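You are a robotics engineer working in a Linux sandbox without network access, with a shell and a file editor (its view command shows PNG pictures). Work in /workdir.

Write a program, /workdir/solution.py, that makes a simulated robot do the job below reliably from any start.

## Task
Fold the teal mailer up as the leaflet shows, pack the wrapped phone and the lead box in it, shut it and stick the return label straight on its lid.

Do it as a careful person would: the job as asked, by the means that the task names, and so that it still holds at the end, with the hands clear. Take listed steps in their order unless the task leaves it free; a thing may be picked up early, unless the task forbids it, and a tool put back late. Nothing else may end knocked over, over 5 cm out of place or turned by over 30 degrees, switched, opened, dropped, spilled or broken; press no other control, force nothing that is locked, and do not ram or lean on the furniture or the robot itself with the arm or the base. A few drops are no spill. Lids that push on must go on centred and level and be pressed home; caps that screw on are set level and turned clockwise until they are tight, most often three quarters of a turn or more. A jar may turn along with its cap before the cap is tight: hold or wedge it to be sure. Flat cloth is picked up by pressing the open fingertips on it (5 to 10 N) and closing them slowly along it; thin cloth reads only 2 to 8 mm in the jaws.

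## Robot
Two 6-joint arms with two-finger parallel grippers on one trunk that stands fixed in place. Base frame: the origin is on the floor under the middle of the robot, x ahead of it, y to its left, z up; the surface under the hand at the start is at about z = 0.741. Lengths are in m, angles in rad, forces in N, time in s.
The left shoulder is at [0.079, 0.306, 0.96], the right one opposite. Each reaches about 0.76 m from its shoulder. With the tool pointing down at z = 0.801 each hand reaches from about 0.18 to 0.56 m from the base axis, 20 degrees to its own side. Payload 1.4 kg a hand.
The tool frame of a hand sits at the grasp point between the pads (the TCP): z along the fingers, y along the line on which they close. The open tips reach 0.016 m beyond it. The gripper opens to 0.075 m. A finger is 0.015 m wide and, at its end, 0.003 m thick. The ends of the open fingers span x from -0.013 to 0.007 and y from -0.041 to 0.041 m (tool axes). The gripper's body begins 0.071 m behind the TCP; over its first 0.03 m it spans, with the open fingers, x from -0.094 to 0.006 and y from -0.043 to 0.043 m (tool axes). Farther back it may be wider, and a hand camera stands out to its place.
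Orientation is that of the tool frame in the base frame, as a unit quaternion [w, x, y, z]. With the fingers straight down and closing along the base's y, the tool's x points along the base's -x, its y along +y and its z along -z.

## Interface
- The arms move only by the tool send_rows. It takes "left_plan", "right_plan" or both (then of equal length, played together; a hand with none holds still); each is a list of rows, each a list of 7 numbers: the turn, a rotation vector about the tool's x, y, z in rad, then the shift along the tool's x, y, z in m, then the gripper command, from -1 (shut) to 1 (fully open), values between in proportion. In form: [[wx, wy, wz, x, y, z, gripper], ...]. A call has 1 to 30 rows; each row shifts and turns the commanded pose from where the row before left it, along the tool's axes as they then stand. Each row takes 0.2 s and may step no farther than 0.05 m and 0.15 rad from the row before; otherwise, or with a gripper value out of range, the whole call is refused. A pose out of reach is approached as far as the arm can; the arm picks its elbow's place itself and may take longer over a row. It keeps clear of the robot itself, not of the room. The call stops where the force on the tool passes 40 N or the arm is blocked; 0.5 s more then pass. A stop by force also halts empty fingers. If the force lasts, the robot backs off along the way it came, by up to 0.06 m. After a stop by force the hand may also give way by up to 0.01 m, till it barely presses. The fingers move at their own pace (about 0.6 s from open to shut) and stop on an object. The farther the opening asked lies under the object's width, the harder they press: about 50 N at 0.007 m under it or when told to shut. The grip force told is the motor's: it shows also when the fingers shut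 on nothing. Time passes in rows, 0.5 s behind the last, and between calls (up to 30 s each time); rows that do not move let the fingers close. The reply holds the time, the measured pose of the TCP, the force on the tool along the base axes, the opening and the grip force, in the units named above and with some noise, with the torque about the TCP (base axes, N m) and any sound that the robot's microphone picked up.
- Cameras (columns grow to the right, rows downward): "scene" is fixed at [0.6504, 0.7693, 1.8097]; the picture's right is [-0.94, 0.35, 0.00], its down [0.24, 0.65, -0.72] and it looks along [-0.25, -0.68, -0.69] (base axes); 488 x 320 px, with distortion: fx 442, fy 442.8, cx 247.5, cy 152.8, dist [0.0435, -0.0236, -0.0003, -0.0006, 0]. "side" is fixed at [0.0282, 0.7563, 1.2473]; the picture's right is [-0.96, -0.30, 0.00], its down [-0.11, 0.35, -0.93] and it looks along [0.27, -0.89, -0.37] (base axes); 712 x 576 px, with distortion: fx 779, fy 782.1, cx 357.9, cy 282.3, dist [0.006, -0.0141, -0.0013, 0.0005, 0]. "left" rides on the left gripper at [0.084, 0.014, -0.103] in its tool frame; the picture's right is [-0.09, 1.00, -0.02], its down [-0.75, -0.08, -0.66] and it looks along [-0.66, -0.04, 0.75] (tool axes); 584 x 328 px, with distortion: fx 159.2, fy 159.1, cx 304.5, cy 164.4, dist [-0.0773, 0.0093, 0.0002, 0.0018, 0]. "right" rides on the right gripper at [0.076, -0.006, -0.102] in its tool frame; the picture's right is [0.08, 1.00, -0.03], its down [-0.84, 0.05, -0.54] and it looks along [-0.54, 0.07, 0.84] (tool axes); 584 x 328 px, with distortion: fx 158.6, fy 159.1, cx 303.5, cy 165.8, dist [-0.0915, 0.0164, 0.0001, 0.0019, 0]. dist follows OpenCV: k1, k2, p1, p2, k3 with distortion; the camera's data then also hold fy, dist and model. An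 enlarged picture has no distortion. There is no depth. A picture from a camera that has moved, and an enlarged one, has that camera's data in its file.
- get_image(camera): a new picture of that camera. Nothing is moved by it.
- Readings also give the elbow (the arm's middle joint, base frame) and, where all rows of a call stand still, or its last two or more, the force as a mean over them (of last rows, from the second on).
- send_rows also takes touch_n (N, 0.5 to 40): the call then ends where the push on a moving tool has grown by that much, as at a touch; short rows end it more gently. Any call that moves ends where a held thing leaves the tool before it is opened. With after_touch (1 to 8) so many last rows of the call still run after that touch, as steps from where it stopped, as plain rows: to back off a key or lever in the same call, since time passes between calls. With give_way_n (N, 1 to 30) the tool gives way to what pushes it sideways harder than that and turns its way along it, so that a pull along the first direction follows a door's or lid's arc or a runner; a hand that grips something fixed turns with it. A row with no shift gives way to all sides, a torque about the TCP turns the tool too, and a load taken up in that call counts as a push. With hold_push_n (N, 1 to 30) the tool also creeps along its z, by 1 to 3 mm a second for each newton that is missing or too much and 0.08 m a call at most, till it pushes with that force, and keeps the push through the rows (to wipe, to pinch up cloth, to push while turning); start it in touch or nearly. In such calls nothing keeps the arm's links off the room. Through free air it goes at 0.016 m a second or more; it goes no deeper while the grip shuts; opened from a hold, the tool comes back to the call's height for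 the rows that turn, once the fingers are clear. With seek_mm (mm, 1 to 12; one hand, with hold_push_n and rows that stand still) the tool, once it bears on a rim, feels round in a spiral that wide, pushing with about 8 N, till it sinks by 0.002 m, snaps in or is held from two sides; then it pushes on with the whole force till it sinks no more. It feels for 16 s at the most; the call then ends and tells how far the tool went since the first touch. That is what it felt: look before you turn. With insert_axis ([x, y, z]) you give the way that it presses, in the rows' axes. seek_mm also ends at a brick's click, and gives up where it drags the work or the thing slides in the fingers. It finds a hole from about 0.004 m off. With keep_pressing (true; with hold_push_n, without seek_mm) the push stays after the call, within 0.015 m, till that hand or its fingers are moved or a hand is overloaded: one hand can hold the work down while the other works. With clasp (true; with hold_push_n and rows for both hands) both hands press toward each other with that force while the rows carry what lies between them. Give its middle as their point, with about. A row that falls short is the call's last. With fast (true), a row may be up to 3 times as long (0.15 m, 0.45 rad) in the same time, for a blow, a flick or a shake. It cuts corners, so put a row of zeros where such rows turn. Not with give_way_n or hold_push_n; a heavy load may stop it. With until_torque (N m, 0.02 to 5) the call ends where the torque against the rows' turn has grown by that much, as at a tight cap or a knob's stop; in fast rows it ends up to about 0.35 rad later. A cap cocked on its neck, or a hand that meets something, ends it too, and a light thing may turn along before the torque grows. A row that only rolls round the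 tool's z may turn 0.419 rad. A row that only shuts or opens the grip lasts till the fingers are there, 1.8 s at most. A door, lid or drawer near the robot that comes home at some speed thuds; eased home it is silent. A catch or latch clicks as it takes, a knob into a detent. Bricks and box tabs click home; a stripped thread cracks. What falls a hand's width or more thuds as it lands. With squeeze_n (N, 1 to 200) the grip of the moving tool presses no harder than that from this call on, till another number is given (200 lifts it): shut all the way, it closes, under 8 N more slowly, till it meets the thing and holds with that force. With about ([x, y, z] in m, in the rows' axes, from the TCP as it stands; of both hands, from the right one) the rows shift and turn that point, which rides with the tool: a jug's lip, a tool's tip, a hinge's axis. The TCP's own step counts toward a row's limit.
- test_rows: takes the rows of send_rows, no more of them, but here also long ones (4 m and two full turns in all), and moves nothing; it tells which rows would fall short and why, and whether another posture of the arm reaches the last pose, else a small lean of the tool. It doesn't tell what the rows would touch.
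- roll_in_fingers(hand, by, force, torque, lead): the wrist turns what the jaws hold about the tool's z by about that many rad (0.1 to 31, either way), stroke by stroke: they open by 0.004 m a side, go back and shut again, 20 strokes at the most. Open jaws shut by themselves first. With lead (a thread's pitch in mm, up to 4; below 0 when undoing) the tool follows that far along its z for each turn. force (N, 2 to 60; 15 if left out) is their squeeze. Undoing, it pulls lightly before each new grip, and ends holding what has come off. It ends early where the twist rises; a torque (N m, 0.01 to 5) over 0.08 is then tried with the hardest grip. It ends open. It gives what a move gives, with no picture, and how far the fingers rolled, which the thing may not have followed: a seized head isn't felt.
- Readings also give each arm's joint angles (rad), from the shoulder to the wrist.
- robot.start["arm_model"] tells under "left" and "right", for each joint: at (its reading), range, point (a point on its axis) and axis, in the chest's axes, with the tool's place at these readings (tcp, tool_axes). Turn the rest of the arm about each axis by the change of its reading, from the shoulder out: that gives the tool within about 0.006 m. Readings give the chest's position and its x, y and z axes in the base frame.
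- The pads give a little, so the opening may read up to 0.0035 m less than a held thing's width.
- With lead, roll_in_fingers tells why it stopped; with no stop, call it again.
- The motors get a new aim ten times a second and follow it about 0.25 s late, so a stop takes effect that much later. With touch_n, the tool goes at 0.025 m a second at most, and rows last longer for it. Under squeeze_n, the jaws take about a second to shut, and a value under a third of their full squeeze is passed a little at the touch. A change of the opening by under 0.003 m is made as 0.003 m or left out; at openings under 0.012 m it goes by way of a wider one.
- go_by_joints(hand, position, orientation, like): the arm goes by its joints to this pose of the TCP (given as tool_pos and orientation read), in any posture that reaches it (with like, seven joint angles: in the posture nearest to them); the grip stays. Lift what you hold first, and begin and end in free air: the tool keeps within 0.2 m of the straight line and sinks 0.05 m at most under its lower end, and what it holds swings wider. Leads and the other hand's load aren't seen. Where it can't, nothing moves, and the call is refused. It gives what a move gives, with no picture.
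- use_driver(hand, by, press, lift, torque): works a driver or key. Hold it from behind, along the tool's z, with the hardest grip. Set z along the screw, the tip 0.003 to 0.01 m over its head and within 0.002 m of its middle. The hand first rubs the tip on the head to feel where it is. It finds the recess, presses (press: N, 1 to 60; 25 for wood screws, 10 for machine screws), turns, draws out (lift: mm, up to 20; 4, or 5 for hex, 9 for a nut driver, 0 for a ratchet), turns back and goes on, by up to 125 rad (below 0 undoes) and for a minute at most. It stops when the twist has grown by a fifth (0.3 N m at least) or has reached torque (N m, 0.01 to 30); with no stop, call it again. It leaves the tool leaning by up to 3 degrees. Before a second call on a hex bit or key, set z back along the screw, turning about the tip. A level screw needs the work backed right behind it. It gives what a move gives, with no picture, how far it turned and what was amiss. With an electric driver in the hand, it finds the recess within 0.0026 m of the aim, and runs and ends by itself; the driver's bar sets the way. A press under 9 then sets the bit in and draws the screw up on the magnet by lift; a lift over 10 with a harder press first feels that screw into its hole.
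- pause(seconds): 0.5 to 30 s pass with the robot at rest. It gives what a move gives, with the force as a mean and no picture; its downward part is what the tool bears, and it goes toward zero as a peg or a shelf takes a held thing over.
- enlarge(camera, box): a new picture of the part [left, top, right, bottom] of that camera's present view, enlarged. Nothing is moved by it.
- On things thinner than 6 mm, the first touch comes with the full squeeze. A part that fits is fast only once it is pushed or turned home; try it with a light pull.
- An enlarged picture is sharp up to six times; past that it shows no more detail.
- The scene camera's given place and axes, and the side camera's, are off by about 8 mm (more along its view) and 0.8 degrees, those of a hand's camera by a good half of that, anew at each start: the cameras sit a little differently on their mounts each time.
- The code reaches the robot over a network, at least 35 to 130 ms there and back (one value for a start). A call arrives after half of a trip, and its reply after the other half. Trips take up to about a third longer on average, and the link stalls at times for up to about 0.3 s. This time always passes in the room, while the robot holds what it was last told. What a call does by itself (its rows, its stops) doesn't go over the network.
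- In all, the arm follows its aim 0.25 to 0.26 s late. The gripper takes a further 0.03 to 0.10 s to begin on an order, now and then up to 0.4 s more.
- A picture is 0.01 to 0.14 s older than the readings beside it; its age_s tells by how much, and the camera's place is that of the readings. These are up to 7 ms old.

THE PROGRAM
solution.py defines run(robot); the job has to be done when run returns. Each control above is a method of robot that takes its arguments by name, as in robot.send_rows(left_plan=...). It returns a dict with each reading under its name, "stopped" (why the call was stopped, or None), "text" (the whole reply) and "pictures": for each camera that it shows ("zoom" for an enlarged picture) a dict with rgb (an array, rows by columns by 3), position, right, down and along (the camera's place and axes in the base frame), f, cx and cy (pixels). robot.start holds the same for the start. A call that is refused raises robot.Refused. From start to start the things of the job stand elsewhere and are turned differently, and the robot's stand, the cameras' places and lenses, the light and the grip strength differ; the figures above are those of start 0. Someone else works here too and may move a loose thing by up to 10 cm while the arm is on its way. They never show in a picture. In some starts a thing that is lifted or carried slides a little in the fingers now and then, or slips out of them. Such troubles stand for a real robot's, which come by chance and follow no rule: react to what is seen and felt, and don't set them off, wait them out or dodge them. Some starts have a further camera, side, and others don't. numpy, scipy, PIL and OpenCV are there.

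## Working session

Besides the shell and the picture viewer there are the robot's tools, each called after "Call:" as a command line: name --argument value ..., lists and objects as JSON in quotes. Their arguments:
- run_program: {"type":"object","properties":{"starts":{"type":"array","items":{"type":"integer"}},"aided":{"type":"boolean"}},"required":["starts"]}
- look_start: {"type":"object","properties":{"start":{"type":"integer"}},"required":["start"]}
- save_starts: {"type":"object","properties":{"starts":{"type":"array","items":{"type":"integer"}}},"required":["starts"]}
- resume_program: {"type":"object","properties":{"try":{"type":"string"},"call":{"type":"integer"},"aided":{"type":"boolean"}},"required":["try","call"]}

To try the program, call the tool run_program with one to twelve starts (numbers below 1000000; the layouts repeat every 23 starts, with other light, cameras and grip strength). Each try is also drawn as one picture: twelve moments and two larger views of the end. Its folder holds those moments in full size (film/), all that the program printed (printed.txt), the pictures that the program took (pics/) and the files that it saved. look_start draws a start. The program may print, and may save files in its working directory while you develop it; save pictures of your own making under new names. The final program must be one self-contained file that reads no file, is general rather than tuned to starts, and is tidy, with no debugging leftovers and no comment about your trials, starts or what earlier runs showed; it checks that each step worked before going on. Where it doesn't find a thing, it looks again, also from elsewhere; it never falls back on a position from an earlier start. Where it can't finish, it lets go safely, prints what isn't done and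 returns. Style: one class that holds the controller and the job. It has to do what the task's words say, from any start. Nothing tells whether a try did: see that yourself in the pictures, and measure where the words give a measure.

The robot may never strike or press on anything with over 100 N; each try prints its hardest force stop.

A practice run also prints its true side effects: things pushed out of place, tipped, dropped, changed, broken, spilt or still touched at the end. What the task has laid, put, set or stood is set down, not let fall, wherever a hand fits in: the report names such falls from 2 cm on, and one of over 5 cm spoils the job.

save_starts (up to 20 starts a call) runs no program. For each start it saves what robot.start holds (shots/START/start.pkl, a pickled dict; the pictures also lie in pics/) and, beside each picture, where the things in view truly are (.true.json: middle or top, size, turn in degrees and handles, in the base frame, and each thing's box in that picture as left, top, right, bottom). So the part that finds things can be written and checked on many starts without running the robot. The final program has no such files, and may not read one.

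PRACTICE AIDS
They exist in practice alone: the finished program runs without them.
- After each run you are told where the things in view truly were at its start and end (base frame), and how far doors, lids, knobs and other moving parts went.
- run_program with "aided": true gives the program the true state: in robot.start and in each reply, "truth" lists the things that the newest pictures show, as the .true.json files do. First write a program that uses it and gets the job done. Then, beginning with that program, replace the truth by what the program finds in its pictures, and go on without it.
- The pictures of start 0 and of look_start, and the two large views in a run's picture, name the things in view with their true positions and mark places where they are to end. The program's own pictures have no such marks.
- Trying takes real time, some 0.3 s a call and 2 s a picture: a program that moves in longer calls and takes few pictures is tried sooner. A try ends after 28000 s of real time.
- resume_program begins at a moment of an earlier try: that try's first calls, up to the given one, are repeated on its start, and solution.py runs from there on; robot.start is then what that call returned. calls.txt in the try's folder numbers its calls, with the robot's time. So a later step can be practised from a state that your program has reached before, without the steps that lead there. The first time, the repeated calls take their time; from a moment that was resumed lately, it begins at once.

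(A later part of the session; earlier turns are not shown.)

Call:
run_program --starts '[0,5,8,10,12,20]' --aided true

```text
start 0: the program ran to its end; ended at 893 s after 572 calls; force stops 0; side effects: none; picture: runs/088_start0/film.png
truly, at the start (base frame, m): teal mailer middle [0.268, -0.105, 0.742], turned -62.0 degrees; wrapped phone middle [0.499, 0.028, 0.751], turned -93.0 degrees; teal mailer inside top [0.271, -0.104, 0.743], turned -62.0 degrees; lead box middle [0.38, 0.076, 0.752], turned -162.0 degrees; return label middle [0.363, -0.404, 0.816], turned -117.0 degrees; teal mailer right inner wall middle [0.352, -0.267, 0.742], turned to -0.0 degrees (shut 90.0, open 0.0); label feeder middle [0.396, -0.421, 0.778], turned -117.0 degrees; teal mailer right wall top middle [0.338, -0.239, 0.742], turned to -0.0 degrees (shut 90.0, open 0.0); teal mailer right outer wall middle [0.323, -0.212, 0.742], turned to -0.0 degrees (shut 90.0, open 0.0); teal mailer right front ear middle [0.246, -0.244, 0.742], turned to -0.0 degrees (shut 90.0, open 0.0); teal mailer right back ear middle [0.394, -0.167, 0.742], turned to -0.0 degrees (shut 90.0, open 0.0); green wide plug middle [0.26, -0.506, 0.745], turned 130.0 degrees; blue wide plug middle [0.281, -0.528, 0.746], turned 167.0 degrees; teal mailer front wall middle [0.193, -0.145, 0.742], turned to -0.0 degrees (shut 90.0, open 0.0); blue small plug middle [0.297, -0.548, 0.745], turned 172.0 degrees; teal mailer right lid wing middle [0.467, -0.118, 0.742], turned to 0.0 degrees (shut 90.0, open 0.0)
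truly, at the end (base frame, m): teal mailer middle [0.446, 0.08, 0.742], turned -101.0 degrees; wrapped phone middle [0.444, 0.087, 0.751], turned -98.0 degrees; teal mailer inside top [0.449, 0.079, 0.743], turned -101.0 degrees; lead box middle [0.442, 0.087, 0.769], turned -97.0 degrees; return label middle [0.363, -0.404, 0.816], turned -117.0 degrees; teal mailer left inner wall middle [0.467, 0.19, 0.802], turned to 70.9 degrees (shut 90.0, open 0.0); teal mailer left wall top middle [0.471, 0.212, 0.783], turned to 30.5 degrees (shut 90.0, open 0.0); teal mailer right front ear middle [0.393, -0.006, 0.772], turned to 74.9 degrees (shut 90.0, open 0.0); teal mailer right inner wall middle [0.411, -0.099, 0.744], turned to 1.0 degrees (shut 90.0, open 0.0); teal mailer left front ear middle [0.429, 0.174, 0.772], turned to 89.6 degrees (shut 90.0, open 0.0); teal mailer right wall top middle [0.417, -0.068, 0.743], turned to 0.9 degrees (shut 90.0, open 0.0); teal mailer right lid wing middle [0.492, -0.035, 0.856], turned to -0.9 degrees (shut 90.0, open 0.0); teal mailer left lid wing middle [0.524, 0.17, 0.857], turned to 19.7 degrees (shut 90.0, open 0.0); teal mailer left outer wall middle [0.467, 0.191, 0.761], turned to 42.0 degrees (shut 90.0, open 0.0); teal mailer right outer wall middle [0.423, -0.038, 0.742], turned to 0.9 degrees (shut 90.0, open 0.0); teal mailer right back ear middle [0.462, -0.014, 0.772], turned to 87.3 degrees (shut 90.0, open 0.0)
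truly, parts that move: teal mailer right inner wall turns from 90 (shut) to 0 (open) degrees: -0 at the start, -0 to 2.5 on the way, 1 at the end; teal mailer right wall top turns from 90 (shut) to 0 (open) degrees: -0 at the start, -0 to 3 on the way, 0.9 at the end; teal mailer right outer wall turns from 90 (shut) to 0 (open) degrees: -0 at the start, -0 to 10.3 on the way, 0.9 at the end; teal mailer right front ear turns from 90 (shut) to 0 (open) degrees: -0 at the start, -17.4 to 150.6 on the way, 74.9 at the end; teal mailer right back ear turns from 90 (shut) to 0 (open) degrees: -0 at the start, -8.4 to 151.8 on the way, 87.3 at the end; teal mailer front wall turns from 90 (shut) to 0 (open) degrees: -0 at the start, -0 to 145.6 on the way, 84.5 at the end; teal mailer right lid wing turns from 90 (shut) to 0 (open) degrees: 0 at the start, -4 to 0.8 on the way, -0.9 at the end; teal mailer left lid wing turns from 90 (shut) to 0 (open) degrees: -0 at the start, -0 to 71.7 on the way, 19.7 at the end

start 5: the program ran to its end; ended at 914 s after 598 calls; force stops 1, the hardest at 48 N; side effects: mailer right inner is still touched; picture: runs/088_start5/film.png
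truly, at the start (base frame, m): teal mailer middle [0.491, 0.044, 0.747], turned -100.0 degrees; wrapped phone middle [0.649, 0.201, 0.756], turned -59.0 degrees; teal mailer inside top [0.495, 0.043, 0.748], turned -100.0 degrees; lead box middle [0.503, 0.232, 0.758], turned 179.0 degrees; return label middle [0.56, -0.257, 0.821], turned -119.0 degrees; teal mailer right front ear middle [0.39, -0.053, 0.748], turned to -0.0 degrees (shut 90.0, open 0.0); teal mailer right inner wall middle [0.46, -0.136, 0.747], turned to -0.0 degrees (shut 90.0, open 0.0); teal mailer right wall top middle [0.465, -0.105, 0.747], turned to -0.0 degrees (shut 90.0, open 0.0); teal mailer right outer wall middle [0.471, -0.074, 0.747], turned to -0.0 degrees (shut 90.0, open 0.0); teal mailer front wall middle [0.408, 0.058, 0.747], turned to 0.0 degrees (shut 90.0, open 0.0); teal mailer right back ear middle [0.554, -0.082, 0.747], turned to 0.0 degrees (shut 90.0, open 0.0); teal mailer back wall middle [0.575, 0.029, 0.747], turned to -0.0 degrees (shut 90.0, open 0.0); teal mailer left front ear middle [0.428, 0.169, 0.747], turned to -0.0 degrees (shut 90.0, open 0.0); label feeder middle [0.593, -0.275, 0.784], turned -119.0 degrees; teal mailer right lid wing middle [0.641, -0.088, 0.748], turned to 0.0 degrees (shut 90.0, open 0.0); teal mailer left outer wall middle [0.512, 0.162, 0.747], turned to -0.0 degrees (shut 90.0, open 0.0)
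truly, at the end (base frame, m): teal mailer middle [0.359, -0.027, 0.747], turned -31.0 degrees; wrapped phone middle [0.45, 0.095, 0.755], turned -89.0 degrees; teal mailer inside top [0.361, -0.023, 0.748], turned -31.0 degrees; lead box middle [0.447, 0.097, 0.773], turned 92.0 degrees; return label middle [0.56, -0.257, 0.821], turned -119.0 degrees; teal mailer right front ear middle [0.394, -0.098, 0.775], turned to 149.7 degrees (shut 90.0, open 0.0); teal mailer right inner wall middle [0.425, -0.066, 0.805], turned to 84.7 degrees (shut 90.0, open 0.0); teal mailer front wall middle [0.33, -0.075, 0.776], turned to 90.2 degrees (shut 90.0, open 0.0); teal mailer right wall top middle [0.449, -0.08, 0.806], turned to 27.7 degrees (shut 90.0, open 0.0); teal mailer right outer wall middle [0.443, -0.077, 0.776], turned to 74.9 degrees (shut 90.0, open 0.0); teal mailer right back ear middle [0.439, -0.02, 0.775], turned to 160.7 degrees (shut 90.0, open 0.0); teal mailer lid middle [0.386, 0.019, 0.86], turned to -1.3 degrees (shut 90.0, open 0.0); teal mailer back wall middle [0.387, 0.021, 0.777], turned to 91.8 degrees (shut 90.0, open 0.0); teal mailer right lid wing middle [0.476, -0.033, 0.862], turned to -1.0 degrees (shut 90.0, open 0.0); teal mailer left inner wall middle [0.267, 0.028, 0.801], turned to 83.8 degrees (shut 90.0, open 0.0); teal mailer left wall top middle [0.244, 0.041, 0.79], turned to 35.3 degrees (shut 90.0, open 0.0)
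truly, parts that move: teal mailer right front ear turns from 90 (shut) to 0 (open) degrees: -0 at the start, -11.3 to 150.5 on the way, 149.7 at the end; teal mailer right inner wall turns from 90 (shut) to 0 (open) degrees: -0 at the start, -0 to 121.4 on the way, 84.7 at the end; teal mailer right wall top turns from 90 (shut) to 0 (open) degrees: -0 at the start, -0 to 66.3 on the way, 27.7 at the end; teal mailer right outer wall turns from 90 (shut) to 0 (open) degrees: -0 at the start, -0 to 90.4 on the way, 74.9 at the end; teal mailer front wall turns from 90 (shut) to 0 (open) degrees: 0 at the start, 0 to 143.4 on the way, 90.2 at the end; teal mailer right back ear turns from 90 (shut) to 0 (open) degrees: 0 at the start, -9.8 to 161 on the way, 160.7 at the end; teal mailer back wall turns from 90 (shut) to 0 (open) degrees: -0 at the start, -0 to 150.7 on the way, 91.8 at the end; teal mailer left front ear turns from 90 (shut) to 0 (open) degrees: -0 at the start, -11.3 to 149.7 on the way, 85.8 at the end

start 8: the program ran to its end; ended at 17 s after 18 calls; force stops 0; side effects: none; picture: runs/088_start8/film.png
truly, at the start (base frame, m): teal mailer middle [0.427, 0.056, 0.742], turned -88.0 degrees; wrapped phone middle [0.575, 0.261, 0.75], turned -164.0 degrees; teal mailer inside top [0.431, 0.057, 0.743], turned -88.0 degrees; lead box middle [0.397, 0.365, 0.751], turned -67.0 degrees; return label middle [0.566, -0.201, 0.816], turned -99.0 degrees; teal mailer left front ear middle [0.34, 0.166, 0.742], turned to -0.0 degrees (shut 90.0, open 0.0); teal mailer left inner wall middle [0.421, 0.238, 0.742], turned to 0.0 degrees (shut 90.0, open 0.0); teal mailer left wall top middle [0.422, 0.208, 0.742], turned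 to 0.0 degrees (shut 90.0, open 0.0); teal mailer left outer wall middle [0.423, 0.176, 0.742], turned to -0.0 degrees (shut 90.0, open 0.0); teal mailer right front ear middle [0.348, -0.06, 0.742], turned to -0.0 degrees (shut 90.0, open 0.0); teal mailer front wall middle [0.343, 0.053, 0.742], turned to 0.0 degrees (shut 90.0, open 0.0); teal mailer left back ear middle [0.506, 0.172, 0.742], turned to 0.0 degrees (shut 90.0, open 0.0); teal mailer right outer wall middle [0.432, -0.064, 0.742], turned to -0.0 degrees (shut 90.0, open 0.0); teal mailer right wall top middle [0.433, -0.095, 0.742], turned to 0.0 degrees (shut 90.0, open 0.0); teal mailer right inner wall middle [0.434, -0.126, 0.742], turned to 0.0 degrees (shut 90.0, open 0.0); teal mailer back wall middle [0.512, 0.06, 0.742], turned to -0.0 degrees (shut 90.0, open 0.0)
truly, at the end (base frame, m): teal mailer middle [0.427, 0.056, 0.742], turned -88.0 degrees; wrapped phone middle [0.575, 0.261, 0.75], turned -164.0 degrees; teal mailer inside top [0.431, 0.057, 0.743], turned -88.0 degrees; lead box middle [0.397, 0.365, 0.751], turned -67.0 degrees; return label middle [0.566, -0.201, 0.816], turned -99.0 degrees; teal mailer back wall middle [0.512, 0.06, 0.742], turned to -0.0 degrees (shut 90.0, open 0.0); teal mailer left outer wall middle [0.423, 0.176, 0.742], turned to -0.0 degrees (shut 90.0, open 0.0); teal mailer left back ear middle [0.506, 0.172, 0.742], turned to 0.0 degrees (shut 90.0, open 0.0); teal mailer left wall top middle [0.422, 0.208, 0.742], turned to 0.0 degrees (shut 90.0, open 0.0); teal mailer front wall middle [0.343, 0.053, 0.742], turned to 0.0 degrees (shut 90.0, open 0.0); teal mailer left front ear middle [0.34, 0.166, 0.742], turned to -0.0 degrees (shut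 90.0, open 0.0); teal mailer left inner wall middle [0.421, 0.238, 0.742], turned to 0.0 degrees (shut 90.0, open 0.0); teal mailer lid middle [0.596, 0.063, 0.742], turned to -0.0 degrees (shut 90.0, open 0.0); teal mailer left lid wing middle [0.594, 0.167, 0.742], turned to 0.0 degrees (shut 90.0, open 0.0); teal mailer right back ear middle [0.515, -0.054, 0.742], turned to 0.0 degrees (shut 90.0, open 0.0); teal mailer right outer wall middle [0.432, -0.064, 0.742], turned to -0.0 degrees (shut 90.0, open 0.0)
truly, parts that move: teal mailer left front ear turns from 90 (shut) to 0 (open) degrees: -0 at the start, -0 to -0 on the way, -0 at the end; teal mailer left inner wall turns from 90 (shut) to 0 (open) degrees: 0 at the start, 0 to 0 on the way, 0 at the end; teal mailer left wall top turns from 90 (shut) to 0 (open) degrees: 0 at the start, 0 to 0 on the way, 0 at the end; teal mailer left outer wall turns from 90 (shut) to 0 (open) degrees: -0 at the start, -0 to -0 on the way, -0 at the end; teal mailer right front ear turns from 90 (shut) to 0 (open) degrees: -0 at the start, -0 to -0 on the way, -0 at the end; teal mailer front wall turns from 90 (shut) to 0 (open) degrees: 0 at the start, 0 to 0 on the way, 0 at the end; teal mailer left back ear turns from 90 (shut) to 0 (open) degrees: 0 at the start, 0 to 0 on the way, 0 at the end; teal mailer right outer wall turns from 90 (shut) to 0 (open) degrees: -0 at the start, -0 to -0 on the way, -0 at the end

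start 10: the program ran to its end; ended at 117 s after 127 calls; force stops 0; side effects: none; picture: runs/088_start10/film.png
truly, at the start (base frame, m): teal mailer middle [0.239, -0.046, 0.75], turned -109.0 degrees; wrapped phone middle [0.479, 0.112, 0.757], turned 96.0 degrees; teal mailer inside top [0.243, -0.047, 0.751], turned -109.0 degrees; lead box middle [0.39, 0.148, 0.759], turned -112.0 degrees; return label middle [0.481, -0.386, 0.824], turned -92.0 degrees; teal mailer left inner wall middle [0.3, 0.126, 0.75], turned to 0.0 degrees (shut 90.0, open 0.0); teal mailer left wall top middle [0.289, 0.097, 0.75], turned to 0.0 degrees (shut 90.0, open 0.0); teal mailer left outer wall middle [0.279, 0.068, 0.75], turned to -0.0 degrees (shut 90.0, open 0.0); teal mailer left back ear middle [0.355, 0.033, 0.75], turned to 0.0 degrees (shut 90.0, open 0.0); teal mailer right back ear middle [0.281, -0.18, 0.75], turned to 0.0 degrees (shut 90.0, open 0.0); teal mailer left front ear middle [0.198, 0.089, 0.75], turned to -0.0 degrees (shut 90.0, open 0.0); teal mailer back wall middle [0.32, -0.074, 0.75], turned to -0.0 degrees (shut 90.0, open 0.0); teal mailer right lid wing middle [0.366, -0.2, 0.75], turned to 0.0 degrees (shut 90.0, open 0.0); teal mailer right outer wall middle [0.2, -0.159, 0.75], turned to -0.0 degrees (shut 90.0, open 0.0); teal mailer lid middle [0.399, -0.101, 0.75], turned to -0.0 degrees (shut 90.0, open 0.0); teal mailer right wall top middle [0.189, -0.188, 0.75], turned to 0.0 degrees (shut 90.0, open 0.0)
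truly, at the end (base frame, m): teal mailer middle [0.239, -0.046, 0.75], turned -109.0 degrees; wrapped phone middle [0.479, 0.112, 0.757], turned 96.0 degrees; teal mailer inside top [0.243, -0.047, 0.751], turned -109.0 degrees; lead box middle [0.39, 0.148, 0.759], turned -112.0 degrees; return label middle [0.481, -0.386, 0.824], turned -92.0 degrees; teal mailer right lid wing middle [0.366, -0.2, 0.75], turned to 0.0 degrees (shut 90.0, open 0.0); teal mailer right back ear middle [0.281, -0.18, 0.75], turned to 0.0 degrees (shut 90.0, open 0.0); teal mailer left inner wall middle [0.3, 0.126, 0.75], turned to 0.0 degrees (shut 90.0, open 0.0); teal mailer left wall top middle [0.289, 0.097, 0.75], turned to 0.0 degrees (shut 90.0, open 0.0); teal mailer right outer wall middle [0.2, -0.159, 0.75], turned to -0.0 degrees (shut 90.0, open 0.0); teal mailer right wall top middle [0.189, -0.188, 0.75], turned to 0.0 degrees (shut 90.0, open 0.0); teal mailer lid middle [0.399, -0.101, 0.75], turned to -0.0 degrees (shut 90.0, open 0.0); teal mailer back wall middle [0.32, -0.074, 0.75], turned to -0.0 degrees (shut 90.0, open 0.0); teal mailer right inner wall middle [0.179, -0.218, 0.75], turned to 0.0 degrees (shut 90.0, open 0.0); teal mailer left outer wall middle [0.279, 0.068, 0.75], turned to -0.0 degrees (shut 90.0, open 0.0); teal mailer tuck flap middle [0.475, -0.128, 0.75], turned to -0.0 degrees (shut 90.0, open 0.0)
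truly, parts that move: teal mailer left inner wall turns from 90 (shut) to 0 (open) degrees: 0 at the start, 0 to 0 on the way, 0 at the end; teal mailer left wall top turns from 90 (shut) to 0 (open) degrees: 0 at the start, 0 to 0 on the way, 0 at the end; teal mailer left outer wall turns from 90 (shut) to 0 (open) degrees: -0 at the start, -0 to -0 on the way, -0 at the end; teal mailer left back ear turns from 90 (shut) to 0 (open) degrees: 0 at the start, 0 to 0 on the way, 0 at the end; teal mailer right back ear turns from 90 (shut) to 0 (open) degrees: 0 at the start, 0 to 0 on the way, 0 at the end; teal mailer left front ear turns from 90 (shut) to 0 (open) degrees: -0 at the start, -0 to -0 on the way, -0 at the end; teal mailer back wall turns from 90 (shut) to 0 (open) degrees: -0 at the start, -0 to -0 on the way, -0 at the end; teal mailer right lid wing turns from 90 (shut) to 0 (open) degrees: 0 at the start, 0 to 0 on the way, 0 at the end

start 12: the program ran to its end; ended at 696 s after 481 calls; force stops 1, the hardest at 40 N; side effects: mailer front is still touched; mailer left inner is still touched; picture: runs/088_start12/film.png
truly, at the start (base frame, m): teal mailer middle [0.407, -0.17, 0.747], turned -101.0 degrees; wrapped phone middle [0.289, 0.092, 0.755], turned 88.0 degrees; teal mailer inside top [0.411, -0.171, 0.748], turned -101.0 degrees; lead box middle [0.562, 0.126, 0.756], turned -24.0 degrees; return label middle [0.534, -0.435, 0.821], turned -103.0 degrees; teal mailer right front ear middle [0.304, -0.265, 0.747], turned to -0.0 degrees (shut 90.0, open 0.0); teal mailer left front ear middle [0.347, -0.043, 0.747], turned to -0.0 degrees (shut 90.0, open 0.0); teal mailer right outer wall middle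 [0.385, -0.288, 0.747], turned to -0.0 degrees (shut 90.0, open 0.0); teal mailer right wall top middle [0.379, -0.319, 0.747], turned to 0.0 degrees (shut 90.0, open 0.0); teal mailer right inner wall middle [0.373, -0.349, 0.747], turned to 0.0 degrees (shut 90.0, open 0.0); teal mailer front wall middle [0.324, -0.154, 0.747], turned to 0.0 degrees (shut 90.0, open 0.0); teal mailer left wall top middle [0.436, -0.022, 0.747], turned to 0.0 degrees (shut 90.0, open 0.0); teal mailer left inner wall middle [0.442, 0.009, 0.747], turned to 0.0 degrees (shut 90.0, open 0.0); teal mailer left outer wall middle [0.43, -0.052, 0.747], turned to -0.0 degrees (shut 90.0, open 0.0); teal mailer right back ear middle [0.468, -0.297, 0.747], turned to 0.0 degrees (shut 90.0, open 0.0); teal mailer back wall middle [0.491, -0.186, 0.747], turned to -0.0 degrees (shut 90.0, open 0.0)
truly, at the end (base frame, m): teal mailer middle [0.454, 0.062, 0.747], turned -92.0 degrees; wrapped phone middle [0.432, 0.381, 0.755], turned 90.0 degrees; teal mailer inside top [0.458, 0.061, 0.748], turned -92.0 degrees; lead box middle [0.333, 0.382, 0.756], turned 89.0 degrees; return label middle [0.534, -0.435, 0.821], turned -103.0 degrees; teal mailer front wall middle [0.399, 0.064, 0.776], turned to 91.8 degrees (shut 90.0, open 0.0); teal mailer left inner wall middle [0.456, 0.134, 0.803], turned to 90.1 degrees (shut 90.0, open 0.0); teal mailer left front ear middle [0.427, 0.151, 0.774], turned to 89.3 degrees (shut 90.0, open 0.0); teal mailer left wall top middle [0.458, 0.163, 0.807], turned to 22.2 degrees (shut 90.0, open 0.0); teal mailer left outer wall middle [0.457, 0.158, 0.776], turned to 79.1 degrees (shut 90.0, open 0.0); teal mailer left back ear middle [0.495, 0.13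, 0.774], turned to 138.9 degrees (shut 90.0, open 0.0); teal mailer left lid wing middle [0.49, 0.154, 0.861], turned to 57.9 degrees (shut 90.0, open 0.0); teal mailer lid middle [0.505, 0.06, 0.86], turned to 0.9 degrees (shut 90.0, open 0.0); teal mailer back wall middle [0.509, 0.059, 0.776], turned to 91.9 degrees (shut 90.0, open 0.0); teal mailer right front ear middle [0.419, -0.028, 0.774], turned to 84.2 degrees (shut 90.0, open 0.0); teal mailer right back ear middle [0.48, -0.029, 0.774], turned to 86.5 degrees (shut 90.0, open 0.0)
truly, parts that move: teal mailer right front ear turns from 90 (shut) to 0 (open) degrees: -0 at the start, -27.7 to 146.6 on the way, 84.2 at the end; teal mailer left front ear turns from 90 (shut) to 0 (open) degrees: -0 at the start, -27.7 to 147.2 on the way, 89.3 at the end; teal mailer right outer wall turns from 90 (shut) to 0 (open) degrees: -0 at the start, -0 to 10.6 on the way, 0.7 at the end; teal mailer right wall top turns from 90 (shut) to 0 (open) degrees: 0 at the start, 0 to 2.9 on the way, 0.8 at the end; teal mailer right inner wall turns from 90 (shut) to 0 (open) degrees: 0 at the start, 0 to 2.5 on the way, 0.9 at the end; teal mailer front wall turns from 90 (shut) to 0 (open) degrees: 0 at the start, 0 to 150 on the way, 91.8 at the end; teal mailer left wall top turns from 90 (shut) to 0 (open) degrees: 0 at the start, 0 to 56 on the way, 22.2 at the end; teal mailer left inner wall turns from 90 (shut) to 0 (open) degrees: 0 at the start, 0 to 127.4 on the way, 90.1 at the end

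start 20: the program ran to its end; ended at 981 s after 629 calls; force stops 0; side effects: none; picture: runs/088_start20/film.png
truly, at the start (base frame, m): teal mailer middle [0.253, -0.022, 0.741], turned -91.0 degrees; wrapped phone middle [0.479, 0.209, 0.748], turned 27.0 degrees; teal mailer inside top [0.257, -0.022, 0.742], turned -91.0 degrees; lead box middle [0.288, 0.254, 0.75], turned 178.0 degrees; return label middle [0.376, -0.322, 0.815], turned -71.0 degrees; teal mailer left inner wall middle [0.257, 0.161, 0.741], turned to 0.0 degrees (shut 90.0, open 0.0); teal mailer left back ear middle [0.339, 0.09, 0.741], turned to 0.0 degrees (shut 90.0, open 0.0); teal mailer right back ear middle [0.334, -0.136, 0.741], turned to 0.0 degrees (shut 90.0, open 0.0); teal mailer left wall top middle [0.256, 0.13, 0.741], turned to 0.0 degrees (shut 90.0, open 0.0); teal mailer right outer wall middle [0.251, -0.142, 0.741], turned to -0.0 degrees (shut 90.0, open 0.0); teal mailer right wall top middle [0.25, -0.173, 0.741], turned to 0.0 degrees (shut 90.0, open 0.0); teal mailer left outer wall middle [0.255, 0.098, 0.741], turned to -0.0 degrees (shut 90.0, open 0.0); teal mailer left lid wing middle [0.426, 0.079, 0.741], turned to 0.0 degrees (shut 90.0, open 0.0); teal mailer right inner wall middle [0.25, -0.204, 0.741], turned to 0.0 degrees (shut 90.0, open 0.0); teal mailer back wall middle [0.338, -0.023, 0.741], turned to -0.0 degrees (shut 90.0, open 0.0); teal mailer right lid wing middle [0.422, -0.129, 0.741], turned to 0.0 degrees (shut 90.0, open 0.0)
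truly, at the end (base frame, m): teal mailer middle [0.428, 0.09, 0.741], turned -101.0 degrees; wrapped phone middle [0.438, 0.105, 0.75], turned 89.0 degrees; teal mailer inside top [0.432, 0.089, 0.742], turned -101.0 degrees; lead box middle [0.435, 0.099, 0.769], turned -90.0 degrees; return label middle [0.376, -0.322, 0.815], turned -71.0 degrees; teal mailer right inner wall middle [0.407, -0.024, 0.803], turned to 66.4 degrees (shut 90.0, open 0.0); teal mailer right wall top middle [0.403, -0.044, 0.781], turned to 30.2 degrees (shut 90.0, open 0.0); teal mailer left wall top middle [0.452, 0.219, 0.785], turned to 32.4 degrees (shut 90.0, open 0.0); teal mailer left inner wall middle [0.447, 0.194, 0.801], turned to 72.8 degrees (shut 90.0, open 0.0); teal mailer right front ear middle [0.378, 0.006, 0.77], turned to 82.4 degrees (shut 90.0, open 0.0); teal mailer right outer wall middle [0.407, -0.021, 0.76], turned to 40.7 degrees (shut 90.0, open 0.0); teal mailer right lid wing middle [0.475, -0.025, 0.855], turned to -1.0 degrees (shut 90.0, open 0.0); teal mailer left front ear middle [0.411, 0.184, 0.77], turned to 87.3 degrees (shut 90.0, open 0.0); teal mailer left lid wing middle [0.498, 0.177, 0.856], turned to 40.3 degrees (shut 90.0, open 0.0); teal mailer left outer wall middle [0.448, 0.199, 0.762], turned to 46.5 degrees (shut 90.0, open 0.0); teal mailer right back ear middle [0.445, -0.004, 0.771], turned to 88.5 degrees (shut 90.0, open 0.0)
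truly, parts that move: teal mailer left inner wall turns from 90 (shut) to 0 (open) degrees: 0 at the start, 0 to 126.8 on the way, 72.8 at the end; teal mailer left back ear turns from 90 (shut) to 0 (open) degrees: 0 at the start, -18 to 147.3 on the way, 84.3 at the end; teal mailer right back ear turns from 90 (shut) to 0 (open) degrees: 0 at the start, -8 to 154.1 on the way, 88.5 at the end; teal mailer left wall top turns from 90 (shut) to 0 (open) degrees: 0 at the start, 0 to 60.5 on the way, 32.4 at the end; teal mailer right outer wall turns from 90 (shut) to 0 (open) degrees: -0 at the start, -0 to 90.4 on the way, 40.7 at the end; teal mailer right wall top turns from 90 (shut) to 0 (open) degrees: 0 at the start, 0 to 64.9 on the way, 30.2 at the end; teal mailer left outer wall turns from 90 (shut) to 0 (open) degrees: -0 at the start, -0 to 90.6 on the way, 46.5 at the end; teal mailer left lid wing turns from 90 (shut) to 0 (open) degrees: 0 at the start, 0 to 75.4 on the way, 40.3 at the end
```

```bash
cd /workdir; for d in runs/088*; do echo "# $d"; grep -B3 FAILED $d/out.txt | cut -c1-260; tail -n 1 $d/out.txt; done
```

```text
# runs/088_start0
[560 t869 c29] wing l (62.9,46.5,109.8) miss (9,6,-1) rot 2 F (2,-5,-1) gap 12.5 
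[571 t890 c31] look 259 0.31 [439.  81.] -101.5 err [-0.  2.] -0.5 tilt 0 fw=84 bw=82 l=4 lW=21(20) low=90(42) lwt=90(30) liw=90(71) rfe=90(75) row=90(1) rwt=90(1) riw=90(1)
[571 t890 c31] ?? MISREAD
[571 t890 c31] FAILED Unfinished('the left lid wing does not stay folded') [('wings', 1526), ('insist', 1472)]
[572 t893 c31] == checkpoint fail call 572
# runs/088_start10
[58 t66 c3] == checkpoint calibrate call 58
[58 t66 c3] gauge [ 8.5 -0.1  0. ]
[58 t66 c3]  [248. -46.] -109.4 err [0. 0.] -0.4 tilt 0 
[126 t116 c6] FAILED Unfinished('the return label could not be found') [('make_room', 1477), ('find_label', 1390), ('survey', 864)]
[127 t117 c6] == checkpoint fail call 127
# runs/088_start12
[476 t686 c23] ?? MISREAD
[477 t688 c23] == checkpoint sl call 477
  !! call 480 t695 ['left_plan'] STOP stopped in row 2 (left hand): the force on the tool passed its limit at 40 N (the readings are from after the stop)
[480 t695 c23] FAILED RuntimeError('force stop') [('sr', 1511), ('take_front_wall', 1212), ('settle', 491), ('send', 460), ('g', 1563)]
[481 t696 c23] == checkpoint fail call 481
# runs/088_start20
[617 t956 c29] wing l (58.2,46.4,108.4) miss (4,6,-2) rot 1 F (-0,-3,0) gap 13.4 
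[628 t978 c30] look 279 0.33 [429.  90.] -100.7 err [-1.  1.] 0.3 tilt 0 fw=84 bw=82 l=4 lW=41(40) low=90(46) lwt=90(32) liw=90(73) rfe=90(82) row=90(41) rwt=90(30) riw=90(66)
[628 t978 c30] ?? MISREAD
[628 t978 c30] FAILED Unfinished('the left lid wing does not stay folded') [('wings', 1526), ('insist', 1472)]
[629 t980 c30] == checkpoint fail call 629
# runs/088_start5
[593 t906 c28] look 231 0.30 [357. -21.] -31.9 err [3. 1.] -0.9 tilt 0 fw=75(76) bw=79 l=-6 lW=54 low=90(42) lwt=90(31) liw=90(71) row=90(45) rwt=90(33) riw=90(71)
[593 t906 c28] ?? MISREAD
  !! call 596 t913 ['right_plan'] STOP stopped in row 2 (right hand): the force on the tool passed its limit at 48 N (the readings are from after the stop)
[596 t913 c28] FAILED RuntimeError('force stop') [('wings', 1526), ('insist', 1469), ('fold_wing', 1299), ('take_front_wall', 1212), ('settle', 491), ('send', 460), ('g', 1563)]
[597 t914 c28] == checkpoint fail call 597
# runs/088_start8
[17 t16 c1] FAILED Unfinished("a place is out of the left arm's reach") [('calibrate', 816), ('move', 389), ('move_both', 1591), ('move_both', 398), ('track', 423)]
[18 t17 c1] == checkpoint fail call 18
```

```bash
cd /workdir; for s in 0 5; do echo "# $s"; sed -n '/checkpoint fold_back/,/checkpoint sr/p' runs/088_start$s/out.txt | grep -v "checkpoint\|MISREAD" | sed 's/ tilt 0//; s/ t[0-9]* c[0-9]*\]/]/; s/rot [0-9] //' | cut -c1-150; done
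```

```text
# 0
  !! call 232 t353 ['left_plan'] STOP stopped in row 4 (left hand): the held thing left the tool
[246] look 423 0.69 [431.  63.] -90.9 err [0. 2.] 0.1 fw=52 bw=81
[253] pressed 1 l (64.4,-34.3,18.0) miss (-4,-18,-2) F (4,-8,9) gap 0.0 fw=146 bw=81 lfe=-17 lbe=-6 rfe=-17 rbe=-8
[261] look 652 0.84 [433.  65.] -91.0 err [1. 2.] -0.0 fw=82 bw=81 lfe=-4(-4) rfe=-4(-4)
[269] look 252 0.65 [432.  64.] -91.6 err [1. 3.] 0.4 fw=87(89) bw=80(80)
[274] over 148 l (58.4,33.8,10.1) miss (5,-3,-4) F (3,-3,2) gap 0.0 fw=89 bw=68 lfe=-4 lbe=131 lW=72 rfe=-4
[280] over 148 l (59.0,-30.4,10.4) miss (1,-1,-2) F (1,3,-2) gap 0.0 fw=88 bw=62 lfe=157 lbe=75 rfe=-4
[285] look 213 0.55 [435.  62.] -93.3 err [1. 3.] -0.3 fw=87(88) bw=62(62) lfe=87(90) lbe=84
[292] look 493 0.60 [434.  62.] -92.7 err [0. 3.] 0.3 fw=84 bw=62 lbe=84(75)
[300] look 224 0.57 [432.  61.] -93.4 err [1. 1.] -0.4 fw=88(89) bw=63(63) lbe=84(75) lW=21(39)
[305] over 148 r (55.2,38.7,17.4) miss (1,-3,-2) F (4,-2,1) gap 0.0 fw=89 bw=69 lfe=90 lbe=75 rfe=-4 rbe=152
[312] over 148 r (57.0,-30.0,11.4) miss (0,0,-1) F (0,2,-1) gap 0.0 fw=89 bw=69 lfe=90 lbe=75 rfe=151 rbe=88
[317] look 220 0.51 [431.  60.] -93.3 err [0. 1.] -0.3 fw=88(89) bw=69(69) lbe=84(75) lW=21(39) rfe=83(87) rbe=87
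[324] look 539 0.62 [431.  62.] -93.3 err [-0.  2.] -0.3 fw=83 bw=69 lbe=84(75) lW=21(39)
[335] look 223 0.52 [430.  62.] -93.5 err [1. 3.] -0.5 fw=87(88) bw=69(69)
[339] nudge l (73.0,53.1,43.8) miss (3,6,-3) F (-0,7,-1) gap 0.0 fw=92 bw=92 lfe=90 lbe=75 lW=39 rfe=87 rbe=88
[343] look 208 0.49 [428.  64.] -92.1 err [1. 3.] -0.1 fw=87(89) bw=84(84)
[350] tipped (5,-0,16) yaw 0 tilt 10 lbe=75 row=10
[357]  (7,1,0) yaw -1 lbe=97 lW=39 low=90 lwt=56 liw=35
[357] bent l (43.8,-6.2,64.6) miss (-2,2,5) F (0,-0,4) gap 55.0 
  !! call 360 t588 ['left_plan'] STOP stopped in row 3 (left hand): the held thing left the tool
[363]  (7,2,0) yaw -1 bw=76 lbe=89 low=90 lwt=35 liw=114
[363] 155 l (61.2,-6.2,30.9) miss (-8,2,8) F (2,-7,11) gap 25.2 
  !! call 364 t591 ['left_plan'] STOP stopped in row 4 (left hand): the held thing left the tool
[371]  (7,2,0) yaw -1 lbe=90 lW=39 low=90 lwt=54 liw=122
[371] pinch l (84.3,-4.2,27.3) miss (-7,-0,1) F (-1,-2,2) gap 7.7 
[374]  (7,2,0) yaw -1 bw=80 lbe=90 low=90 lwt=58 liw=121
[374] down l (82.9,-5.7,10.5) miss (-8,-6,-8) F (-2,-0,9) gap 7.4 
[383] end (6,1,0) yaw -1 lwt=30 liw=71
[384] look 131 0.31 [431.  62.] -92.9 err [2. 4.] 0.1 fw=86(88) bw=81(82) lwt=90(30) liw=90(71)
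[391] look 409 0.48 [429.  59.] -92.4 err [0. 2.] 0.6 fw=82 bw=81 lW=21(39) low=90(51) lwt=90(30) liw=90(71)
[400] look 187 0.43 [429.  79.] -92.4 err [2. 1.] -0.4 fw=87(89) bw=82(81) lbe=90(80) lW=21(39) low=90(51) lwt=90(24) liw=90(71)
[405] tipped (-13,2,15) yaw -1 tilt 9 lbe=80 low=50 lwt=24 liw=71
[412]  (-18,2,0) yaw 0 lbe=80 low=50 lwt=24 liw=71
[412] bent r (47.3,-10.2,56.7) miss (1,-2,-3) F (2,-2,1) gap 55.2 
[419]  (-17,2,0) yaw 0 lbe=80 low=50 lwt=24 liw=71 rfe=67
[419] 155 r (67.8,-13.1,18.8) miss (-0,-5,-4) F (1,-2,2) gap 27.1 
[426]  (-6,3,0) yaw 0 lbe=80 low=50 lwt=24 liw=71 rfe=90
[426] pinch r (80.9,-6.5,25.6) miss (-10,-2,-0) F (0,-2,1) gap 1.9 
[431]  (-6,3,0) yaw 0 lbe=80 low=50 lwt=24 liw=71 rfe=90
[431] down r (80.9,-7.5,12.2) miss (-10,-7,-6) F (-1,-2,11) gap 2.4 
[440] end (-6,3,0) yaw 0 lbe=80 lW=39 low=50 lwt=24 liw=71
[441] look 119 0.29 [433.  88.] -92.2 err [-0.  3.] -0.2 fw=86(88) bw=84(81) lbe=90(80) lW=21(39) low=90(50) lwt=90(24) liw=90(71)
[448] look 315 0.37 [430.  89.] -92.1 err [-1.  4.] -0.1 fw=83 bw=80 lbe=90(80) lW=21(39) low=90(50) lwt=90(24) liw=90(71) row=90(0) rwt=90(1) riw=90(
# 5
[234] look 335 0.63 [447.  98.] -90.2 err [-2.  1.] 0.8 fw=50 bw=81
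[241] pressed 1 l (64.5,-32.9,18.1) miss (-3,-17,-1) F (1,-8,8) gap 0.0 fw=143 bw=82 lfe=-11 lbe=-7 rfe=-11 rbe=-10
[249] look 666 0.83 [449.  97.] -91.2 err [0. 1.] 0.8 fw=82 bw=81 lfe=-0(-0) rfe=-2(-0)
[259] look 268 0.67 [451.  99.] -91.0 err [1. 2.] 0.0 fw=91(88) bw=81(80)
[264] over 148 l (51.8,39.2,17.1) miss (-0,-1,3) F (1,-3,0) gap 0.0 fw=88 bw=63 lbe=147 lW=36
[270] over 148 l (58.1,-29.9,7.7) miss (0,-2,-3) F (1,1,-2) gap 0.0 fw=88 bw=63 lfe=150 lbe=84
[275] look 259 0.60 [450.  98.] -91.5 err [-0.  2.] 0.5 fw=91(88) bw=62(63) lfe=84(86) lbe=84
[282] look 590 0.71 [450.  97.] -91.3 err [-1.  1.] 0.7 fw=82 bw=61 lW=19(36)
[292] look 246 0.62 [444.  96.] -91.4 err [-0. -1.] 0.6 fw=88(89) bw=63(64) lW=19(36)
[297] over 148 r (57.0,38.9,15.7) miss (2,-2,-4) F (3,-3,1) gap 0.0 fw=89 bw=71 lfe=86 lbe=84 rbe=149
[304] over 148 r (58.1,-30.0,9.4) miss (3,2,-2) F (0,4,-2) gap 0.0 fw=89 lfe=86 lbe=84 rfe=149 rbe=86
[309] look 233 0.54 [445.  99.] -91.2 err [-1.  1.] 0.8 fw=88(89) bw=70(71) lW=19(36) rfe=83(86) rbe=86
[316] look 560 0.65 [445.  99.] -91.5 err [-1.  1.] 0.5 fw=82 bw=70 lW=19(36)
[327] look 239 0.56 [448.  99.] -92.3 err [0. 3.] 0.7 fw=87(88) bw=70(71)
[331] nudge l (72.1,52.3,45.0) miss (2,5,-2) F (1,7,-2) gap 0.0 fw=92 bw=92 lfe=86 lbe=84 lW=36 rfe=86 rbe=86
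[335] look 227 0.53 [446.  99.] -91.7 err [-1.  1.] 0.3 fw=87(88) bw=84(85)
[342] tipped (3,1,18) yaw -0 tilt 11 row=11
[349]  (6,5,1) yaw -1 lfe=90 lbe=96 lW=60 low=90 lwt=46 liw=44
[349] bent l (42.8,-4.4,65.2) miss (-3,4,5) F (0,-0,4) gap 55.4 
[356]  (6,5,0) yaw -1 lfe=90 lbe=90 lW=60 low=90 lwt=23 liw=112
[356] 155 l (57.2,-2.6,38.6) miss (-10,6,15) F (3,-9,14) gap 29.6 
[363]  (6,6,0) yaw -2 lfe=90 lbe=90 lW=60 low=90 lwt=26 liw=111
[363] pinch l (75.0,0.7,40.4) miss (-16,5,14) F (-0,-7,9) gap 26.1 
[368]  (6,6,0) yaw -2 lfe=90 lbe=89 lW=60 low=90 lwt=26 liw=109
[368] again l (74.5,4.3,42.1) miss (-17,8,16) F (2,-6,10) gap 27.0 
[374]  (6,6,0) yaw -2 lfe=90 lbe=89 lW=60 low=90 lwt=27 liw=112
[374] again l (75.4,4.2,41.1) miss (-16,8,15) F (1,-7,8) gap 25.5 
[379]  (6,5,0) yaw -2 lfe=90 lbe=89 lW=60 low=90 lwt=32 liw=113
[379] again l (77.9,5.1,41.7) miss (-13,9,16) F (0,-7,9) gap 20.6 
[385]  (6,5,0) yaw -2 lfe=90 lbe=90 lW=60 low=90 lwt=43 liw=123
[385] again l (81.4,5.2,41.3) miss (-10,9,15) F (1,-5,9) gap 11.9 
[390]  (6,5,0) yaw -2 lfe=90 lbe=90 lW=60 low=90 lwt=54 liw=123
[390] again l (83.6,5.2,39.4) miss (-7,9,13) F (1,-6,8) gap 6.1 
[395]  (6,6,0) yaw -2 lfe=90 lbe=90 lW=60 low=90 lwt=59 liw=120
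[395] down l (83.3,5.4,31.4) miss (-8,5,13) F (-1,-9,24) gap 6.1 
[404] end (6,6,1) yaw -2 lfe=86 lwt=31
[405] look 134 0.32 [453.  94.] -93.3 err [1. 1.] 0.7 fw=90(88) bw=81(82) lwt=90(31)
[412] look 401 0.47 [452.  91.] -92.4 err [ 0. -0.] 0.6 fw=81 bw=81 lW=19(59) low=90(52) lwt=90(31) liw=90(72)
[423] look 210 0.49 [449.  95.] -91.3 err [-0. -1.] 0.7 fw=88(89) bw=79(79) lW=19(57) low=90(42) lwt=90(32) liw=90(73)
[430] tipped (-3,0,19) yaw -1 tilt 11 lfe=86 lbe=84 low=42 lwt=32 liw=73
[437]  (-5,0,0) yaw 0 lfe=86 lbe=84 low=42 lwt=32 liw=73 rfe=90 rbe=96 row=90 rwt=66 riw=24
[437] bent r (41.5,-4.2,65.7) miss (-5,4,6) F (2,-2,2) gap 55.7 
[444]  (-5,0,1) yaw 0 lfe=86 lbe=84 low=41 lwt=32 liw=73 rfe=90 rbe=89 row=89 rwt=54 riw=104
[444] 155 r (60.4,-9.8,21.6) miss (-8,-2,-2) F (2,-2,1) gap 27.3 
[451]  (-3,-1,1) yaw 0 lfe=86 lbe=84 low=40 lwt=32 liw=73 rfe=90 rbe=90 row=90 rwt=59 riw=121
[451] pinch r (83.8,-9.0,19.3) miss (-7,-5,-7) F (0,-1,0) gap 6.1 
[456]  (-3,-1,0) yaw 0 lfe=86 lbe=84 low=40 lwt=32 liw=74 rfe=90 rbe=90 row=90 rwt=60 riw=120
[456] down r (83.4,-10.4,4.4) miss (-8,-10,-14) F (-1,-3,10) gap 6.4 
[465] end (-3,-1,1) yaw 0 lfe=86 lbe=84 lW=44 low=40 lwt=32 liw=74 rfe=86 rwt=32 riw=72
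[466] look 128 0.31 [450. 100.] -90.9 err [2. 3.] 0.1 fw=87(88) bw=87(82) lW=19(44) low=90(40) lwt=90(32) liw=90(74) rwt=90(32) riw=90(72)
[473] look 291 0.34 [448. 100.] -90.5 err [-1.  3.] 0.5 fw=82 bw=82 lW=19(44) low=90(40) lwt=90(32) liw=90(74) row=90(51) rwt=90(32) riw=90(72)
```

```bash
cd /workdir; cat > dev/S <<'E'
#!/bin/bash
# S run from to [width]: compact part of a run's log
for d in /workdir/runs/$1; do echo "# ${d##*/}"; sed -n "${2:+/checkpoint $2/}${2:-1},/checkpoint $3/p" $d/out.txt 2>/dev/null >/dev/null; if [ -z "$2" ]; then A=1; else A="/checkpoint $2/"; fi; sed -n "$A,/checkpoint ${3:-zzz}/p" $d/out.txt | grep -v "checkpoint\|MISREAD\|left the tool" | sed 's/ tilt 0//; s/ t[0-9]* c[0-9]*\]/]/; s/rot [0-9] //; s/err \[[-0-3. ]*\] -\?0.[0-9] //' | grep -E "${4:-.}" | cut -c1-${5:-150}; done
E
chmod +x dev/S; dev/S "079_start14" "" sr "bent|155|pinch|down|again|wt=|!!"; dev/S "088_start20" ears sr "bent|155|pinch|down|^\[[0-9]*\]  \(|!!"; rm view/a.png; dev/L 0 6 220 '088_start[05]'
```

```text
# 079_start14
[319] look 485 0.58 [444.  61.] -92.1 fw=88 bw=87 tf=-3 lW=21(20) rfe=77(87) rbe=80(80) rW=-3(-1) rwt=2(1)
[329] look 164 0.38 [442.  61.] -92.2 fw=87(89) bw=89(87) l=-14(-0) tf=-6 lW=23(20) rfe=76(87) rbe=79 rW=-3(-1) rwt=3
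[342]  (-2,1,0) yaw 0 fw=89 bw=87 rfe=90 rbe=90 row=90 rwt=78 riw=12
[342] bent r (42.8,-4.7,64.4) miss (-3,4,4) F (2,-1,1) gap 55.4 
[347]  (-2,1,0) yaw 0 fw=89 bw=87 rfe=90 rbe=90 row=90 rwt=102 riw=54
[347] 155 r (63.8,-9.6,22.8) miss (-4,-2,-0) F (2,-1,3) gap 27.3 
[353]  (-2,1,0) yaw 0 tilt 1 fw=89 bw=87 rfe=90 rbe=90 row=90 rwt=74 riw=106
[353] pinch r (85.5,-8.6,22.2) miss (-6,-5,-4) F (2,-1,-0) gap 6.2 
  !! call 354 t580 ['right_plan']  heard: click, click
[356]  (-1,1,0) yaw 0 fw=89 bw=89 rfe=90 rbe=90 row=90 rwt=89 riw=92
[356] down r (87.6,-10.1,5.7) miss (-3,-10,-12) F (-1,-1,9) gap 6.8 
# 088_start20
[377]  (6,3,0) yaw -0 lbe=96 lW=60 low=90 lwt=44 liw=50
[377] bent l (41.2,-5.4,63.2) miss (-5,3,3) F (1,-0,4) gap 55.4 
[384]  (5,4,0) yaw -1 lfe=93 lbe=90 lW=60 low=90 lwt=26 liw=114
[384] 155 l (57.1,-2.6,36.6) miss (-10,6,13) F (3,-8,16) gap 29.0 
[391]  (5,4,0) yaw -1 lbe=90 lW=60 low=90 lwt=28 liw=112
[391] pinch l (75.3,0.2,39.3) miss (-16,4,13) F (-1,-5,7) gap 26.2 
[396]  (5,4,0) yaw -1 lbe=89 lW=60 low=90 lwt=26 liw=110
[402]  (5,4,0) yaw -1 lbe=89 lW=60 low=90 lwt=28 liw=112
[407]  (5,4,0) yaw -1 lbe=89 lW=60 low=90 lwt=33 liw=114
[413]  (5,4,0) yaw -1 lbe=90 lW=60 low=90 lwt=49 liw=127
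[418]  (4,4,0) yaw -1 lbe=90 lW=60 low=90 lwt=55 liw=123
[423]  (4,4,0) yaw -1 lbe=90 lW=60 low=90 lwt=60 liw=120
[423] down l (84.6,1.6,26.7) miss (-6,2,9) F (0,-11,25) gap 6.2 
[465]  (-5,-1,0) yaw 1 lbe=84 low=42 lwt=32 liw=73 rfe=90 rbe=95 row=90 rwt=65 riw=22
[465] bent r (41.5,-4.5,66.6) miss (-4,4,6) F (2,-2,2) gap 55.9 
[472]  (-5,-1,0) yaw 1 lbe=84 low=42 lwt=32 liw=73 rfe=90 row=89 rwt=56 riw=100
[472] 155 r (61.3,-9.5,24.9) miss (-7,-1,2) F (3,-2,2) gap 26.6 
[479]  (-4,-1,0) yaw 1 lbe=84 low=40 lwt=32 liw=73 rfe=90 row=90 rwt=58 riw=122
[479] pinch r (84.0,-7.0,23.1) miss (-7,-3,-3) F (0,-0,-1) gap 6.2 
[484]  (-4,-1,0) yaw 1 lbe=84 low=40 lwt=32 liw=73 rfe=90 row=90 rwt=60 riw=120
[484] down r (85.7,-8.3,7.5) miss (-5,-8,-10) F (-2,0,8) gap 6.6 
# 088_start0
# 088_start5rm: cannot remove 'view/a.png': No such file or directory
```

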